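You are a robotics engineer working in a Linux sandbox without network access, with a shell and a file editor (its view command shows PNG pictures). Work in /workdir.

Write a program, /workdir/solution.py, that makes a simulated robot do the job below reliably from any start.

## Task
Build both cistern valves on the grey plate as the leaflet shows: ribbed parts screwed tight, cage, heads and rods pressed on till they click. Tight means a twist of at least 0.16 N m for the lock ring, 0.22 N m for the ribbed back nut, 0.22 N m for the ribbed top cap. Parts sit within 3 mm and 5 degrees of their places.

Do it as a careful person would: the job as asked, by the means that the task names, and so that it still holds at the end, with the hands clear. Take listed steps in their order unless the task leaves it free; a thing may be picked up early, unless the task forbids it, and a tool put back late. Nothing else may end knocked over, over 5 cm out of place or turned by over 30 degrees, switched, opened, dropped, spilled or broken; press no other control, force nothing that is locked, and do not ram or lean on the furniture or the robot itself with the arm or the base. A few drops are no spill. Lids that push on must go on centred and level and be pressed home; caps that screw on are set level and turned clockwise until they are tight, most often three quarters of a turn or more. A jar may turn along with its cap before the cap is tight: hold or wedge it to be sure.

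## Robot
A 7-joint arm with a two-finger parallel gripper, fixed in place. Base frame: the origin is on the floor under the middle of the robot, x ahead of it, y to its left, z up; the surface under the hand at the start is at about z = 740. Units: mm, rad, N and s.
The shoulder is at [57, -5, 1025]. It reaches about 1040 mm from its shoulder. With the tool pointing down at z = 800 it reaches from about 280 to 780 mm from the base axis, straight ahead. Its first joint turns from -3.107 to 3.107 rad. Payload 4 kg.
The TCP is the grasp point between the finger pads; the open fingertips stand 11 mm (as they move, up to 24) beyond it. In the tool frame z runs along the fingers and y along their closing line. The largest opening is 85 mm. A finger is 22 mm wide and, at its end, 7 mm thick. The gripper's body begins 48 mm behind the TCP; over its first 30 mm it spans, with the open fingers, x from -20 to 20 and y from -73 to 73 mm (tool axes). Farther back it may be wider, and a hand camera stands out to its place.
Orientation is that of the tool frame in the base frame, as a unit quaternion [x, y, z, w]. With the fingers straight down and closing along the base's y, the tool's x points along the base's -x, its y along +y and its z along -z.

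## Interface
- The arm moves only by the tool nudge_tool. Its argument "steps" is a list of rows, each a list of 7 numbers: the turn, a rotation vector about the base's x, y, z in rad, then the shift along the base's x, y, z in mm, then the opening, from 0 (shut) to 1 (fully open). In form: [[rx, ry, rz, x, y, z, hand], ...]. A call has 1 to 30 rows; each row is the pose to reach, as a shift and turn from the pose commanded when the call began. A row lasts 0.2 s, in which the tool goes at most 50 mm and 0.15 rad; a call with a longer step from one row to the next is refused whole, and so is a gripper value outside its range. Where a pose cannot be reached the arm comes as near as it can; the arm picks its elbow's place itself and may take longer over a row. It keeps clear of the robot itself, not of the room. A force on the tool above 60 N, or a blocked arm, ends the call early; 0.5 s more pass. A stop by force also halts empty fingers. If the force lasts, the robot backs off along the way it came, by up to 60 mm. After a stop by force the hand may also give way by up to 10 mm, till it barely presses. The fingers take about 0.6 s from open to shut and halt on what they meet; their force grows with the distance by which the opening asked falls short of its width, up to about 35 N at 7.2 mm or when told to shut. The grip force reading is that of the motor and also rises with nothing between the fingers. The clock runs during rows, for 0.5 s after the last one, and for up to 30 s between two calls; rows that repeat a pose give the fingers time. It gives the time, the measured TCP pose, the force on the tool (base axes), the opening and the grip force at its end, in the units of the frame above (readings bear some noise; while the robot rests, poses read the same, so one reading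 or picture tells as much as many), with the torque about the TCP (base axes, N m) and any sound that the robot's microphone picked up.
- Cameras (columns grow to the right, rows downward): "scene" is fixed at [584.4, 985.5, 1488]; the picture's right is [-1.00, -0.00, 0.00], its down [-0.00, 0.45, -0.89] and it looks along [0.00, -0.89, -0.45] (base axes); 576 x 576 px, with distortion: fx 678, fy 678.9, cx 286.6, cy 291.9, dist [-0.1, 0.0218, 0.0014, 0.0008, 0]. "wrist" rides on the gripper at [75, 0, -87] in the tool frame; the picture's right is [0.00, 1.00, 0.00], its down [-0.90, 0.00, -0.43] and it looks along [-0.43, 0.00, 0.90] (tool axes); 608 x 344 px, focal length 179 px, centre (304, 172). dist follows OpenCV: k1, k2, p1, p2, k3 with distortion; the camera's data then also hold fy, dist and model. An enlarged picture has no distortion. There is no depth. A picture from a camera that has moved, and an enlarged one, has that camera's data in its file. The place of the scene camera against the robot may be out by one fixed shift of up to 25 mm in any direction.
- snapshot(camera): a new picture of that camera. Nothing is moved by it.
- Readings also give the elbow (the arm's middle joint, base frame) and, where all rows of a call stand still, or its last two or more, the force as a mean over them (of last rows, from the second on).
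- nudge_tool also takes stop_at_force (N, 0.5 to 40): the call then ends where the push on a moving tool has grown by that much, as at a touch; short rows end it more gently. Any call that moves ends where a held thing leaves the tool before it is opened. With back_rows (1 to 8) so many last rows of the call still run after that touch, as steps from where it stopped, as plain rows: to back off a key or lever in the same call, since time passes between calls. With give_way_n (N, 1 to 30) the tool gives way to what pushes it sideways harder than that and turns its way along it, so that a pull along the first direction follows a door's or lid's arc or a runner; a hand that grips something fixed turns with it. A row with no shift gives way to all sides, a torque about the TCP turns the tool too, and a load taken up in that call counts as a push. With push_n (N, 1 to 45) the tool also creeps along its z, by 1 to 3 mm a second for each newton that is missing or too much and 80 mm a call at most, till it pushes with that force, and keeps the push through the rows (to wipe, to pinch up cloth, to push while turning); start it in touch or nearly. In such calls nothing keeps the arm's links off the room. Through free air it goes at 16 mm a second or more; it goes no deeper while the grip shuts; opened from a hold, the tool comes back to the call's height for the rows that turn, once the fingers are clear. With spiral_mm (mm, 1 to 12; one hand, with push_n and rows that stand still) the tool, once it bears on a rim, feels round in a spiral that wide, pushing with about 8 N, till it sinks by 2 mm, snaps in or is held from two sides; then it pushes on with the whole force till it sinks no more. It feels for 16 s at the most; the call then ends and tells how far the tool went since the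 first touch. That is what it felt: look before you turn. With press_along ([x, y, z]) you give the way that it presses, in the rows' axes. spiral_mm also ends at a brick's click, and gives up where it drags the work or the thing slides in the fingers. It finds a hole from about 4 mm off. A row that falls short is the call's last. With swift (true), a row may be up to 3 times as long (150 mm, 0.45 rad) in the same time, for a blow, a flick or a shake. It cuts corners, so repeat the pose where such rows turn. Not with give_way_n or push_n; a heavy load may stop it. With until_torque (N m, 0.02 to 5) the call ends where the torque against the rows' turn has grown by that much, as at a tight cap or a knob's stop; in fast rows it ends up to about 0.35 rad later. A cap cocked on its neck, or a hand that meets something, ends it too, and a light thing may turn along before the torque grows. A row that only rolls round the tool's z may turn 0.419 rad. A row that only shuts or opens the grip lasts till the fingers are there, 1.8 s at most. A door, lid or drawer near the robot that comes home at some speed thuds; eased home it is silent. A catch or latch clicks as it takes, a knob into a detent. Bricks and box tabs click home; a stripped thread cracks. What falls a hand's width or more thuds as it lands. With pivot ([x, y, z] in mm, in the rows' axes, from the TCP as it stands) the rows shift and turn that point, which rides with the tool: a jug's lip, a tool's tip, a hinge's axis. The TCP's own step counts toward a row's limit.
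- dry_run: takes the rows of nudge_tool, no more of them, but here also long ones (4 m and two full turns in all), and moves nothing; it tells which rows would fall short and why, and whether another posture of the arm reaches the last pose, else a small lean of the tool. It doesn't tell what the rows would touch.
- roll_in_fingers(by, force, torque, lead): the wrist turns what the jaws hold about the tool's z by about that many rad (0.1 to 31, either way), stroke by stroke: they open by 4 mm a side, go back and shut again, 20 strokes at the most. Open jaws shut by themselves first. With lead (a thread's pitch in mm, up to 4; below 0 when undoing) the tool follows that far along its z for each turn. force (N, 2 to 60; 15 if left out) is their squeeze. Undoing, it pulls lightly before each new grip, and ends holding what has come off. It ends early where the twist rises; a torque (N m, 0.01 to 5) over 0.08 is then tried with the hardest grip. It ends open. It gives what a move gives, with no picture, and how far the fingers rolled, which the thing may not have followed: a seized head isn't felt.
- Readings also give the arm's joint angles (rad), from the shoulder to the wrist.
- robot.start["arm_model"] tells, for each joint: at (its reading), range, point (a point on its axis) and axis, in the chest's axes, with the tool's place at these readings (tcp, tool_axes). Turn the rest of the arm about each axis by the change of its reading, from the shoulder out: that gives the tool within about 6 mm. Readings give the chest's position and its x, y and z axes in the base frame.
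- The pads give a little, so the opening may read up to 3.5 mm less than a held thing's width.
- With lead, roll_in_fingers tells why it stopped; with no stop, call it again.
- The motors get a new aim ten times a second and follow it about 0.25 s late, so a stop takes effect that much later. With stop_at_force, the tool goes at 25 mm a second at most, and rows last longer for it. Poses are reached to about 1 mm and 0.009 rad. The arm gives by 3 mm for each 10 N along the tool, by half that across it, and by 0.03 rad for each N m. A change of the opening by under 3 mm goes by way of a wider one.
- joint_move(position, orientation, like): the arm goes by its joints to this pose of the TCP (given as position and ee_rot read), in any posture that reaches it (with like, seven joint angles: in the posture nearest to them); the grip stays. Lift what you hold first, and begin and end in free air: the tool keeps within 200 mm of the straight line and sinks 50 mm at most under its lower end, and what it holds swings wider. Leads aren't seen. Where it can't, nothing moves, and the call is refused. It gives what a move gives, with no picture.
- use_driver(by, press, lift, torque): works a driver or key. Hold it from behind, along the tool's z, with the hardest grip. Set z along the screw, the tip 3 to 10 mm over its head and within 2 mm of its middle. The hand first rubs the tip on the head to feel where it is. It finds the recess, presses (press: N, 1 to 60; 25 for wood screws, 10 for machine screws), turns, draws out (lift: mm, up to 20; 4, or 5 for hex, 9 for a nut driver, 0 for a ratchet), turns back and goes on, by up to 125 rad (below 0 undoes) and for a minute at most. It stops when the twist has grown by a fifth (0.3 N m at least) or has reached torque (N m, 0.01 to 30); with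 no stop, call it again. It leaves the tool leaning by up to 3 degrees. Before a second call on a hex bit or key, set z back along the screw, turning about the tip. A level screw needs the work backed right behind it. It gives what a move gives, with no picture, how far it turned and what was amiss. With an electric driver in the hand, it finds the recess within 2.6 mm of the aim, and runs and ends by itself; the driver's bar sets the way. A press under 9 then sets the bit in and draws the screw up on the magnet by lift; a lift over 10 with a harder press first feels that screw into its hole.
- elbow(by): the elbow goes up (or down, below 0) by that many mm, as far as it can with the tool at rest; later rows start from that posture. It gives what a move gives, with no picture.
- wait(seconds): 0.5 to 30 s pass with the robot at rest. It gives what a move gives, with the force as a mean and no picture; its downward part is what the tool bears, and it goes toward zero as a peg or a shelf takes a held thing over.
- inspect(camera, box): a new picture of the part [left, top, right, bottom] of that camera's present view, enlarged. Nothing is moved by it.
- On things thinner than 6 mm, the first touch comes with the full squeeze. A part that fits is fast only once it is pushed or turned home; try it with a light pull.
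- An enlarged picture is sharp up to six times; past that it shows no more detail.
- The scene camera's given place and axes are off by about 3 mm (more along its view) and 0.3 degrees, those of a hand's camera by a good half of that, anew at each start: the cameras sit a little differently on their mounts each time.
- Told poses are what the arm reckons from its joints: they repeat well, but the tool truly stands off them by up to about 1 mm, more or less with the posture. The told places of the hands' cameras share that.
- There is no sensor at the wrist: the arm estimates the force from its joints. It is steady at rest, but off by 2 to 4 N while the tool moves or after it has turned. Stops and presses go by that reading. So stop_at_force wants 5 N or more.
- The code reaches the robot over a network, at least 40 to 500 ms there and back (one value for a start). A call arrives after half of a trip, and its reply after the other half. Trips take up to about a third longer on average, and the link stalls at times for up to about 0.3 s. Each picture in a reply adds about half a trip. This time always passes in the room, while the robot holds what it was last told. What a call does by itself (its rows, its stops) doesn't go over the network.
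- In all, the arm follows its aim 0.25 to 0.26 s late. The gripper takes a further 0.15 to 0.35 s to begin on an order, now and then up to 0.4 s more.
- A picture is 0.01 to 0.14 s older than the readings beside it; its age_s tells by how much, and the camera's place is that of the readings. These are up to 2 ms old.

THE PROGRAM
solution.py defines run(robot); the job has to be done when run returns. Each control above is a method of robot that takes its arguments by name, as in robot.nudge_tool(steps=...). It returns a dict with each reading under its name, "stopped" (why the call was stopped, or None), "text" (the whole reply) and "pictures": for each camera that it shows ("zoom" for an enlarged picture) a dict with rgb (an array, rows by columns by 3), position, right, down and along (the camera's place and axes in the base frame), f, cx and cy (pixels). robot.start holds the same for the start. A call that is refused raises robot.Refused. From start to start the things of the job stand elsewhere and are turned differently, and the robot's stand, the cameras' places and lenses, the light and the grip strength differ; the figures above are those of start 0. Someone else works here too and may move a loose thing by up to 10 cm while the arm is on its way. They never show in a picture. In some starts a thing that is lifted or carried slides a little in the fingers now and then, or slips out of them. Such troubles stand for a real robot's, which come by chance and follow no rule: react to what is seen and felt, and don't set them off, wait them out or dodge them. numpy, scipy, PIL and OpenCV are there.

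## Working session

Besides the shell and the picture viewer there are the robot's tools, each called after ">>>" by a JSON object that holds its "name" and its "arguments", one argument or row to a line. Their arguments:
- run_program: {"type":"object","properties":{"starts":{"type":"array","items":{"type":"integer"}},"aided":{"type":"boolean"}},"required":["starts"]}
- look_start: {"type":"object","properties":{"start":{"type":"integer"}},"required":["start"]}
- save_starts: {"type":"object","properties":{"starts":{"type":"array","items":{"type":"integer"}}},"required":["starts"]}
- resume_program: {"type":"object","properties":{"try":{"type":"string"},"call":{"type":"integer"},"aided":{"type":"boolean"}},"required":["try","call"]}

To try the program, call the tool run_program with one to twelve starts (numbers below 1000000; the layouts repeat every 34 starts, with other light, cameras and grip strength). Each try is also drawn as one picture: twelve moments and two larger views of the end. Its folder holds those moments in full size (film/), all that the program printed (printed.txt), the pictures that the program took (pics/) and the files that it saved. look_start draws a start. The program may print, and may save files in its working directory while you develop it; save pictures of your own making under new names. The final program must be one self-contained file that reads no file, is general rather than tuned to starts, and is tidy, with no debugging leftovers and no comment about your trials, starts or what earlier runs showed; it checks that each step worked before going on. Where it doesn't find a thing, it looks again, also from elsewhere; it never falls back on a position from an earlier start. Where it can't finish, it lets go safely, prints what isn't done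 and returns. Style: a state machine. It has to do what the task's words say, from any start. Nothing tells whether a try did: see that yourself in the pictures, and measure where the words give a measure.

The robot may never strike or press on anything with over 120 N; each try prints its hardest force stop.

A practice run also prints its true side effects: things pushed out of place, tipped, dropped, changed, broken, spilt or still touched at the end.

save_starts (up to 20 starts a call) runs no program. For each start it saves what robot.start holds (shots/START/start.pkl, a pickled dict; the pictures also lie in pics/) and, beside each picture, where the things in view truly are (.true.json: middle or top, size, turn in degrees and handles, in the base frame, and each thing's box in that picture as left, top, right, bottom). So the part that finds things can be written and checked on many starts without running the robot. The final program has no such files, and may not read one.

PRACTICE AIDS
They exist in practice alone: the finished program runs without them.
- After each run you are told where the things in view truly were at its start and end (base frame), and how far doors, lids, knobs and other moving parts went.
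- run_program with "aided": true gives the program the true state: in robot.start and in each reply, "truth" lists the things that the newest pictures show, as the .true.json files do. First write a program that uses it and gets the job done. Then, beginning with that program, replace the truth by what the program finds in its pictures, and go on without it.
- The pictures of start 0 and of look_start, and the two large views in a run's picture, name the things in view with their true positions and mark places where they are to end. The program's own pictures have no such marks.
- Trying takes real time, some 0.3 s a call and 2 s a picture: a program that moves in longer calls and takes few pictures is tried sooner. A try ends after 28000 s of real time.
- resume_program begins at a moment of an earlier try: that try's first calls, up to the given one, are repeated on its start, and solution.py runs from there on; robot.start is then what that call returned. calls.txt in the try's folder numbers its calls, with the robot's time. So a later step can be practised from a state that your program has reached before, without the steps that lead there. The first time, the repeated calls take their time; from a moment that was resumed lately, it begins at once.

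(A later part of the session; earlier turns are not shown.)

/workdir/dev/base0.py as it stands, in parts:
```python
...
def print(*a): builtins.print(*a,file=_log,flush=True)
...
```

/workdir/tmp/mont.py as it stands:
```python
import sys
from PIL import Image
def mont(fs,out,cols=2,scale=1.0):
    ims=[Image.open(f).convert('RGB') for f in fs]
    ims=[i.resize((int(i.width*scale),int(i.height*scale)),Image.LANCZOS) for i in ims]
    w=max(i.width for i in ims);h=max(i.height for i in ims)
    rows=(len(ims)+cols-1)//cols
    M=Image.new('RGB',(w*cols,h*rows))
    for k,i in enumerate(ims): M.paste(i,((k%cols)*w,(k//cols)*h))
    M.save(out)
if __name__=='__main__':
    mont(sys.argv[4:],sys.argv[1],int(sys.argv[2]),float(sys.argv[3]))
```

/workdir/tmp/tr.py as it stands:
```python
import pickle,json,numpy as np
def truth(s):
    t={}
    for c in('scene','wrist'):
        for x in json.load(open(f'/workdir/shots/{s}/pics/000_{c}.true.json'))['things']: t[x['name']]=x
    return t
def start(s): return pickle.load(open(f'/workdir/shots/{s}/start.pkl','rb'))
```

```bash
cd /workdir && python3 tmp/mont.py tmp/a.png 4 0.68 shots/{1,2,3,5,7,9,10,13}/pics/000_scene.png; cd tmp; python3 -c "
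from tr import *
for s in range(20):
    T=truth(s); st=start(s)
    P=np.array([t['centre'] for t in T.values()]); d=np.hypot(P[:,0]-60,P[:,1]); az=np.arctan2(P[:,1],P[:,0]-60)
    print(s,len(T),np.round(st['position']),'az %.2f %.2f'%(az.min(),az.max()),'r',int(d.min()),[(n[:12],int(x)) for n,x in zip(T,d) if x>740],[(n,t['tilt']) for n,t in T.items() if t['tilt']])
"
```

```text
0 16 [ 299. -302. 1144.] az -1.35 0.04 r 410 [('weight ring', 768), ('valve cage', 811), ('rod head', 848)] []
1 16 [ 227.  400. 1040.] az 0.32 1.61 r 399 [('lock ring', 799), ('rod head', 853)] []
2 16 [ 456.   63. 1040.] az -1.27 0.09 r 349 [('valve cage', 764)] []
3 16 [ 434. -154. 1109.] az -1.28 0.16 r 305 [('valve cage', 766), ('rod head', 795)] []
4 16 [ 390. -244. 1123.] az -1.68 -0.14 r 333 [('inlet filter', 791)] []
5 16 [ 300. -322. 1067.] az -1.46 -0.08 r 423 [('flush seal', 776), ('orange push ', 794)] []
6 16 [ 276. -368. 1067.] az -1.38 0.05 r 346 [] []
7 16 [ 436. -324. 1048.] az -1.27 0.06 r 369 [('yellow float', 837), ('rod head', 764), ('green push r', 742)] []
8 16 [ 455.   69. 1097.] az -1.20 0.15 r 318 [] []
9 16 [ 311. -332. 1075.] az -1.05 0.13 r 406 [('overflow pip', 780), ('valve cage', 744), ('lock ring', 749)] []
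10 16 [ 256. -276. 1146.] az -1.48 0.20 r 325 [('valve cage', 773)] [('orange push rod', 57)]
11 16 [ 501.  -90. 1061.] az -1.41 -0.05 r 474 [('rubber washe', 776), ('green push r', 796)] []
12 16 [ 496.  -72. 1038.] az -1.37 0.06 r 431 [('yellow float', 743), ('rod head', 826), ('green push r', 848), ('inlet head', 757)] []
13 16 [ 169.  336. 1147.] az -0.15 1.43 r 398 [('diaphragm pl', 788)] []
14 16 [ 125.  443. 1044.] az -0.05 1.33 r 374 [('rubber washe', 761), ('ribbed back ', 782)] []
15 16 [ 435. -148. 1098.] az -1.33 0.18 r 349 [('lock ring', 865)] []
16 16 [ 293. -369. 1048.] az -1.33 0.10 r 339 [('weight ring', 820), ('valve cage', 752)] []
17 16 [ 457.   52. 1077.] az -1.22 0.01 r 374 [('flush seal', 875), ('weight ring', 758), ('lock ring', 794)] []
18 16 [ 198.  415. 1047.] az 0.04 1.39 r 383 [('ribbed top c', 808)] []
19 16 [ 450.  -93. 1110.] az -1.34 0.04 r 391 [('overflow pip', 837), ('rod head', 769)] []
```

View /workdir/tmp/a.png

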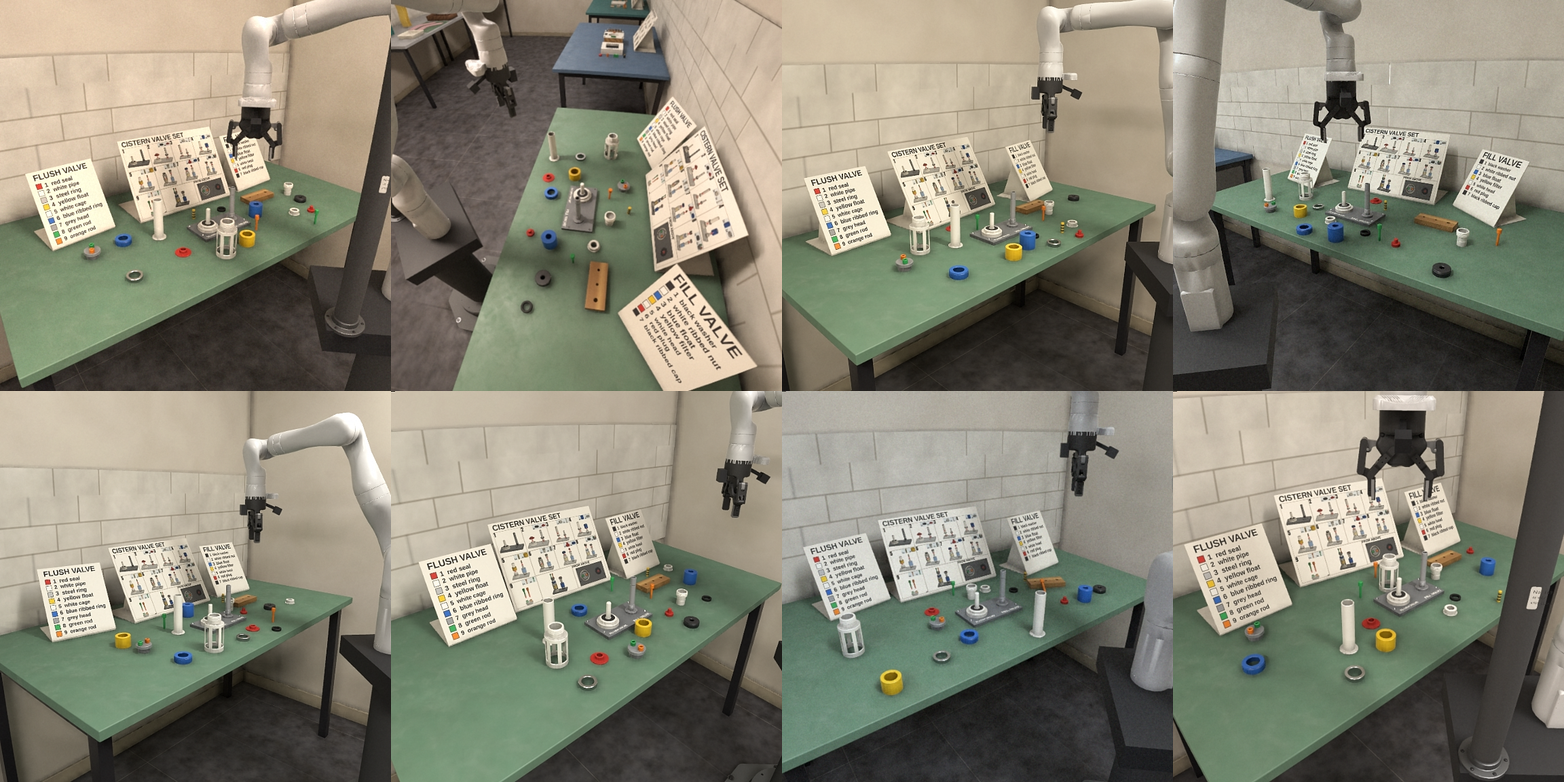

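```bash
cd /workdir && ls -la . src dev tmp && cat build.sh
```

```text
.:
total 1048
drwxr-xr-x 10 agent agent    4096 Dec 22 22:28 .
drwxr-xr-x 22 root  root     4096 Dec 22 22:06 ..
drwxr-xr-x  2 agent agent    4096 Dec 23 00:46 __pycache__
-rwxr-xr-x  1 agent agent     257 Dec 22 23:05 build.sh
drwxr-xr-x  2 agent agent    4096 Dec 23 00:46 dev
drwxr-xr-x  2 agent agent    4096 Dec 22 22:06 pics
drwxr-xr-x 36 agent agent    4096 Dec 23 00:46 runs
drwxr-xr-x 25 agent agent    4096 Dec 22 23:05 shots
-rw-r--r--  1 agent agent 1016257 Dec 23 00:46 solution.py
drwxr-xr-x  2 agent agent    4096 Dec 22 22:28 src
drwxr-xr-x  3 agent agent    4096 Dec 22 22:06 start0
drwxr-xr-x  2 agent agent    4096 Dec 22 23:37 tmp

dev:
total 104
drwxr-xr-x  2 agent agent 4096 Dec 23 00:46 .
drwxr-xr-x 10 agent agent 4096 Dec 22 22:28 ..
-rw-r--r--  1 agent agent 4750 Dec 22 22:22 base0.py
-rw-r--r--  1 agent agent  266 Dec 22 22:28 e1.py
-rw-r--r--  1 agent agent 1937 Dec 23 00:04 e10.py
-rw-r--r--  1 agent agent 2105 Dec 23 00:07 e11.py
-rw-r--r--  1 agent agent 1415 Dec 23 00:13 e12.py
-rw-r--r--  1 agent agent 1681 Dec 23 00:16 e13.py
-rw-r--r--  1 agent agent 1868 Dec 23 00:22 e14.py
-rw-r--r--  1 agent agent 1551 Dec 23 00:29 e15.py
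-rw-r--r--  1 agent agent 1147 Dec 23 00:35 e16.py
-rw-r--r--  1 agent agent 1409 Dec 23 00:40 e17.py
-rw-r--r--  1 agent agent 1782 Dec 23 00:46 e18.py
-rw-r--r--  1 agent agent 3601 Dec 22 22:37 e2.py
-rw-r--r--  1 agent agent 3848 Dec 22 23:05 e3.py
-rw-r--r--  1 agent agent 1472 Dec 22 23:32 e4.py
-rw-r--r--  1 agent agent 2094 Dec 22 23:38 e5.py
-rw-r--r--  1 agent agent 1673 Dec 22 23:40 e6.py
-rw-r--r--  1 agent agent 1731 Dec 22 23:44 e7.py
-rw-r--r--  1 agent agent 1164 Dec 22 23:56 e8.py
-rw-r--r--  1 agent agent  810 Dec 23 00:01 e9.py
-rw-r--r--  1 agent agent 1674 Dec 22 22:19 shapes0.py
-rw-r--r--  1 agent agent 3740 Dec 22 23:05 shim.py
-rw-r--r--  1 agent agent 4259 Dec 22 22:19 vis0.py

src:
total 64
drwxr-xr-x  2 agent agent  4096 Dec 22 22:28 .
drwxr-xr-x 10 agent agent  4096 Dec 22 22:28 ..
-rw-r--r--  1 agent agent 12302 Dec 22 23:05 1_model.py
-rw-r--r--  1 agent agent 16502 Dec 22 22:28 2_vision.py
-rw-r--r--  1 agent agent  5278 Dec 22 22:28 3_arm.py
-rw-r--r--  1 agent agent 11908 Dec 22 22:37 4_job.py

tmp:
total 3124
drwxr-xr-x  2 agent agent    4096 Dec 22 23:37 .
drwxr-xr-x 10 agent agent    4096 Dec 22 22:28 ..
-rwxr-xr-x  1 agent agent     337 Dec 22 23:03 L
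-rw-r--r--  1 agent agent 1845193 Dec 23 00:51 a.png
-rw-r--r--  1 agent agent 1297806 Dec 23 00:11 b.png
-rw-r--r--  1 agent agent    2922 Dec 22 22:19 cal.py
-rw-r--r--  1 agent agent    1587 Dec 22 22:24 col.py
-rw-r--r--  1 agent agent     519 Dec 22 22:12 mont.py
-rw-r--r--  1 agent agent    1494 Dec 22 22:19 pl.py
-rw-r--r--  1 agent agent     415 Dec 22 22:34 q.py
-rw-r--r--  1 agent agent    1297 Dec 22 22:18 rect.py
-rw-r--r--  1 agent agent    1210 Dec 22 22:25 sv.py
-rw-r--r--  1 agent agent     650 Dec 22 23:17 tq.py
-rw-r--r--  1 agent agent     345 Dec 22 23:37 tq2.py
-rw-r--r--  1 agent agent     280 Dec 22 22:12 tr.py
#!/bin/bash
# build.sh [dev file [state file]]
cd /workdir
cat src/[1-9]_*.py > solution.py
if [ -n "$1" ]; then cat dev/shim.py $1 >> solution.py; fi
if [ -n "$2" ]; then echo "STATE='$(base64 -w0 $2)'" >> solution.py; fi
python3 -m py_compile solution.py
```

```bash
cd /workdir && cat src/1_model.py
```

```text
"""Builds the flush valve and the fill valve of a cistern set on their plate.

All places come from the wrist camera. Lengths are in mm, angles in rad.
"""
from dataclasses import dataclass, field
from functools import cached_property, lru_cache

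import cv2
import numpy as np
from scipy import ndimage
from scipy.spatial.transform import Rotation

TABLE = 740.0
SHOULDER = np.array([60.0, 0.0, 1025.0])
UP = np.array([0.0, 0.0, 1.0])


# ---------------------------------------------------------------- geometry

def unit(v):
    return v / (np.linalg.norm(v, axis=-1, keepdims=True) + 1e-12)


def turn(vector):
    return Rotation.from_rotvec(vector).as_matrix()


def turn_vector(matrix):
    return Rotation.from_matrix(matrix).as_rotvec()


def wrap(angle):
    return (angle + np.pi) % (2 * np.pi) - np.pi


def heading(azimuth):
    return np.array([np.cos(azimuth), np.sin(azimuth), 0.0])


def azimuth_of(v):
    return np.arctan2(v[1], v[0])


def bearing(point):
    return azimuth_of(point - SHOULDER)


def apart(a, b):
    """Distance as seen from above."""
    return np.hypot(a[0] - b[0], a[1] - b[1])


def at_height(point, height):
    """The point straight above or below, that high over the table."""
    return np.array([point[0], point[1], TABLE + height])


@dataclass
class Pose:
    p: np.ndarray
    R: np.ndarray = field(default_factory=lambda: np.eye(3))

    def __matmul__(self, other):
        return Pose(self.apply(other.p), self.R @ other.R)

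    def apply(self, points):
        return points @ self.R.T + self.p

    def inverse(self):
        return Pose(-self.p @ self.R, self.R.T)

    def shifted(self, by):
        return Pose(self.p + by, self.R)

    def turned(self, vector, about):
        R = turn(vector)
        return Pose(about + R @ (self.p - about), R @ self.R)

    @property
    def lean(self):
        return np.arccos(np.clip(self.R[2, 2], -1, 1))


class Shape:
    """Turned solids, each a closed outline of (radius, height) corners."""
    CELL = 0.1

    def __init__(self, *outlines, offsets=(0, 0, 0)):
        self.solids = []
        for offset, outline in zip(offsets, outlines):
            outline = np.array(outline, float)
            cols, rows = (outline.max(0) / self.CELL).astype(int)
            cut = np.zeros((rows + 12, cols + 6), np.uint8)
            cv2.fillPoly(cut, [np.round(outline / self.CELL + [0, 5]).astype(np.int32)], 1)
            cut = cv2.erode(cut, np.ones((5, 5), np.uint8)) > 0
            self.solids.append((np.array([offset, 0.0, 0.0]), outline, cut))
        self.corners = np.vstack(outlines)
        self.radius, self.height = self.corners.max(0)
        self.middle = UP * self.height / 2
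        self.extent = np.hypot(self.radius, self.height / 2)

    def hides(self, points, eye):
        steps = np.r_[0.3:4:0.4, 4:2 * self.extent:1.5]
        rays = points[:, None] + unit(eye - points)[:, None] * steps[:, None]
        hidden = np.zeros(len(points), bool)
        for offset, _, cut in self.solids:
            r = np.hypot(rays[..., 0] - offset[0], rays[..., 1]) / self.CELL + 0.5
            z = np.clip(rays[..., 2] / self.CELL + 5.5, 0, cut.shape[0] - 1)
            hidden |= cut[z.astype(int), np.minimum(r, cut.shape[1] - 1).astype(int)].any(1)
        return hidden

    def edges(self, eye, gap):
        """Points and tangents of the rims and flanks that show from the eye."""
        points, tangents = [], []
        for offset, outline, _ in self.solids:
            far, facing = apart(eye, offset), azimuth_of(eye - offset)
            for (r, z), (r_next, z_next) in zip(outline, np.roll(outline, -1, 0)):
                if r == 0:
                    continue
                a = facing + np.linspace(0, 2 * np.pi, 2 * int(np.pi * r / gap + 4), endpoint=False)
                points.append(offset + np.c_[r * np.cos(a), r * np.sin(a), z + 0 * a])
                tangents.append(np.c_[-np.sin(a), np.cos(a), 0 * a])
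                if r_next == r and z_next > z + 2 and far > 1.2 * r:
                    line = np.arange(z + gap / 2, z_next, gap)[:, None] * UP
                    for side in (-1, 1):
                        points.append(offset + line + r * heading(facing + side * np.arccos(r / far)))
                        tangents.append(0 * line + UP)
        points, tangents = np.vstack(points), np.vstack(tangents)
        shown = ~self.hides(points, eye)
        return points[shown], tangents[shown]

    @cached_property
    def facets(self):
        a = np.linspace(0, 2 * np.pi, 17)
        facets = []
        for offset, outline, _ in self.solids:
            r, z = outline[:, :1], outline[:, 1:]
            rims = offset + np.stack([r * np.cos(a), r * np.sin(a), z + 0 * a], -1)
            above = np.roll(rims, -1, 0)
            corners = [rims[:, :-1], rims[:, 1:], above[:, 1:], above[:, :-1]]
            facets.append(np.stack(corners, 2).reshape(-1, 4, 3))
        return np.vstack(facets)


# ---------------------------------------------------------------- the valve set

def tube(inner, outer, height):
    return [(inner, 0.5), (outer, 0.7), (outer, height - 0.7), (inner, height - 0.7)]


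SEAT = Shape([(0, 12), (34, 12.3), (34, 23.3), (26, 24), (26, 31.3), (21, 32), (9, 32), (7, 32),
              (7, 84.3), (0, 85)])
STEM = Shape([(0, 12), (20, 12.3), (20, 19.3), (0, 20)],
             [(0, 20), (9, 20), (9, 111), (9, 134.3), (6, 134.3), (6, 100), (0, 100)])
ROD = Shape([(0, 0), (3.5, 1), (3.5, 44), (7, 44.2), (7, 55.4), (0, 56)])
SOCKET = [(4, 24), (7.5, 24), (7.5, 35.3), (4, 35.3)]
SOCKET_OFFSET = 13.0
VALVE_SPACING = 105.0
PLATE_HALF = (101.0, 55.0)
PLATE_HEIGHT = 12.0
RACK_HEIGHT = 22.0
LEAFLET_HEIGHT = 290.0


@dataclass(eq=False)
class Part:
    name: str
    colour: str
    shape: Shape
    valve: str
    width: float = 0        # where the fingers hold it
    tips: float = 0         # height of the fingertips over its foot
    entry: float = 0        # height of its foot over the table as it meets its guide
    home: float = 0         # the same once it is in place
    fixing: str = "loose"   # loose, click or screw
    torque: float = 0       # N m that count as tight
    pose: Pose = None
    fitted: bool = False

    @property
    def middle(self):
        return self.pose.apply(self.shape.middle)


def valve_set():
    """The parts in the leaflet's order."""
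    seal = Shape([(7.5, 0.5), (25, 0.7), (25, 3.3), (12, 4), (12, 13.3), (7.5, 13.3)])
    nut = Shape([(10.4, 0.5), (20.3, 0.7), (20.3, 2.5), (17, 3), (17, 15.2), (10.4, 15.2)])
    pipe = Shape([(12.4, 0.5), (23, 0.7), (23, 3.3), (15, 4), (15, 134.5), (12.4, 134.5)])
    strainer = Shape([(0, 0), (5.4, 0.7), (5.4, 36.3), (0, 37)])
    inlet = Shape([(0, 0), (14, 0.7), (14, 34), (18.7, 36), (18.7, 47.4), (14.2, 48.4),
                   (14.2, 39), (0, 39)])
    cage = Shape(tube(26.6, 30, 14),
                 [(15.6, 80), (30, 79.8), (30, 87.4), (20, 88.5), (20, 98), (20.9, 99.7),
                  (20.9, 110.7), (15.6, 111.4)])
    plug = Shape([(0, 0), (13.8, 0.7), (13.8, 9), (6, 10), (6, 22), (0, 23)])
    lock = Shape([(21.5, 0.5), (26, 0.7), (26, 18.4), (15.6, 18.4), (15.6, 16), (21.5, 16)])
    cap = Shape([(19.2, 0.5), (24, 0.7), (24, 16.2), (7, 16.2), (7, 14), (19.2, 14)])
    head = Shape([(0, 0), (19.7, 0.7), (19.7, 15), (24.5, 15), (24.5, 23.2), (0, 24)],
                 SOCKET, SOCKET, offsets=(0, SOCKET_OFFSET, -SOCKET_OFFSET))
    return [
        Part("rubber washer", "black", Shape(tube(10.6, 17, 9)), "fill", 34, 2, 135, 20),
        Part("flush seal", "red", seal, "flush", 24, 5.5, 85, 32),
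        Part("ribbed back nut", "white", nut, "fill", 34, 5, 135, 29, "screw", 0.22),
        Part("overflow pipe", "white", pipe, "flush", 30, 105, 85, 36),
        Part("blue float", "blue", Shape(tube(9.7, 25, 48)), "fill", 50, 32, 135, 45),
        Part("weight ring", "steel", Shape(tube(15.6, 23, 12)), "flush", 46, 2.5, 171, 40),
        Part("inlet filter", "yellow", strainer, "fill", 11, 26, 135, 111),
        Part("yellow float", "yellow", Shape(tube(15.6, 24.5, 36)), "flush", 49, 22, 171, 52),
        Part("inlet head", "white", inlet, "fill", 37, 28, 148, 117, "click"),
        Part("valve cage", "white", cage, "flush", 41, 92, 171, 24, "click"),
        Part("diaphragm plug", "red", plug, "fill", 12, 13, 166, 155),
        Part("lock ring", "blue", lock, "flush", 52, 3, 171, 120, "screw", 0.16),
        Part("ribbed top cap", "black", cap, "fill", 48, 3, 178, 152, "screw", 0.22),
        Part("rod head", "grey", head, "flush", 49, 8, 171, 157, "click"),
        Part("green push rod", "green", ROD, "flush", 14, 38, 193, 181, "click"),
        Part("orange push rod", "orange", ROD, "flush", 14, 38, 193, 181, "click"),
    ]


# ---------------------------------------------------------------- the hand

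FULL_OPENING = 85.2
PALM = 48.0
PICTURE = np.array([608, 344])
FOCAL = 179.4
CAMERA = Pose(np.array([75.5, 0.0, -87.5]),
              np.array([[0, -0.903, -0.43], [1, 0, 0], [0, -0.43, 0.903]]))


def tool_axes(azimuth, tilt=0.0):
    """The camera side faces the azimuth; with tilt the fingers lean that way too."""
    x = np.cos(tilt) * heading(azimuth) + np.sin(tilt) * UP
    z = np.sin(tilt) * heading(azimuth) - np.cos(tilt) * UP
    return np.column_stack([x, np.cross(z, x), z])


def tip_reach(opening):
    """How far the fingertips stand beyond the TCP: they swing forward as they shut."""
    return np.sqrt(57.5 ** 2 - (opening / 2 - 5.7) ** 2) - 33


def hand_boxes(opening):
    """The hand as boxes in the tool frame: low corner, high corner."""
    tip, pad = tip_reach(opening), opening / 2
    knuckle = max(pad + 32, 68)
    finger = [((-11, pad, tip - 19), (11, pad + 10, tip)),
              ((-11, pad, tip - 36), (11, pad + 14, tip - 19)),
              ((-19, pad, tip - 55), (19, pad + 34, tip - 36)),
              ((-19, pad, -92), (19, knuckle, tip - 55))]
    other = [((lo[0], -hi[1], lo[2]), (hi[0], -lo[1], hi[2])) for lo, hi in finger]
    body = [((-19, -43, -92), (19, 43, -PALM)),
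            ((-40, -40, -310), (40, 40, -92)),
            ((-57, -22, -120), (-38, 22, -80)),
            ((64, -14, -114), (98, 14, -78)),
            ((38, -47, -162), (82, 47, -134))]
    return np.array(finger + other + body, float)


@lru_cache(64)
def hand_points(opening):
    """Points on the hand's skin, closest together at the fingertips."""
    points = []
    for lo, hi in hand_boxes(opening):
        gap = 5.5 if hi[2] > -12 else 9 if hi[2] > -85 else 14
        axes = [np.linspace(a, b, int(np.ceil((b - a) / gap)) + 1) for a, b in zip(lo, hi)]
        grid = np.stack(np.meshgrid(*axes), -1).reshape(-1, 3)
        points.append(grid[(grid[:, :2] == lo[:2]).any(1) | (grid == hi).any(1)])
    return np.vstack(points)


# ---------------------------------------------------------------- things in the way

def block(centre, height, radius, half=(0.0, 0.0), yaw=0.0):
    """Something that stands on the table: a rectangle grown by the radius."""
    return [centre[0], centre[1], TABLE + height, radius, half[0], half[1], yaw]


def gaps(blocks, points):
    """How far each point lies beside and above each block."""
    x, y, top, radius, half_x, half_y, yaw = np.array(blocks).T
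    dx, dy = points[..., :1] - x, points[..., 1:2] - y
    u = abs(dx * np.cos(yaw) + dy * np.sin(yaw)) - half_x
    v = abs(dy * np.cos(yaw) - dx * np.sin(yaw)) - half_y
    beside = np.hypot(np.maximum(u, 0), np.maximum(v, 0)) + np.minimum(np.maximum(u, v), 0)
    return beside - radius, points[..., 2:] - top


def shape_blocks(shape, pose):
    """Round blocks that hold the shape."""
    if pose.lean < 0.15:
        steps = [(r, z) for r, z in shape.corners
                 if r > 0 and not any(r2 >= r and z2 > z for r2, z2 in shape.corners)]
        blocks = [block(pose.apply(z * UP), pose.p[2] + z + 0.7 - TABLE, r) for r, z in steps]
        if len(shape.solids) == 3:
            blocks.append(block(pose.p, pose.p[2] + shape.height - TABLE, 7.5,
                                (SOCKET_OFFSET, 0), azimuth_of(pose.R[:, 0])))
        return blocks
    line = pose.apply(np.linspace(0, shape.height, int(shape.height / 12) + 2)[:, None] * UP)
    return [block(p, p[2] - TABLE + shape.radius * np.sin(pose.lean), shape.radius) for p in line]
```

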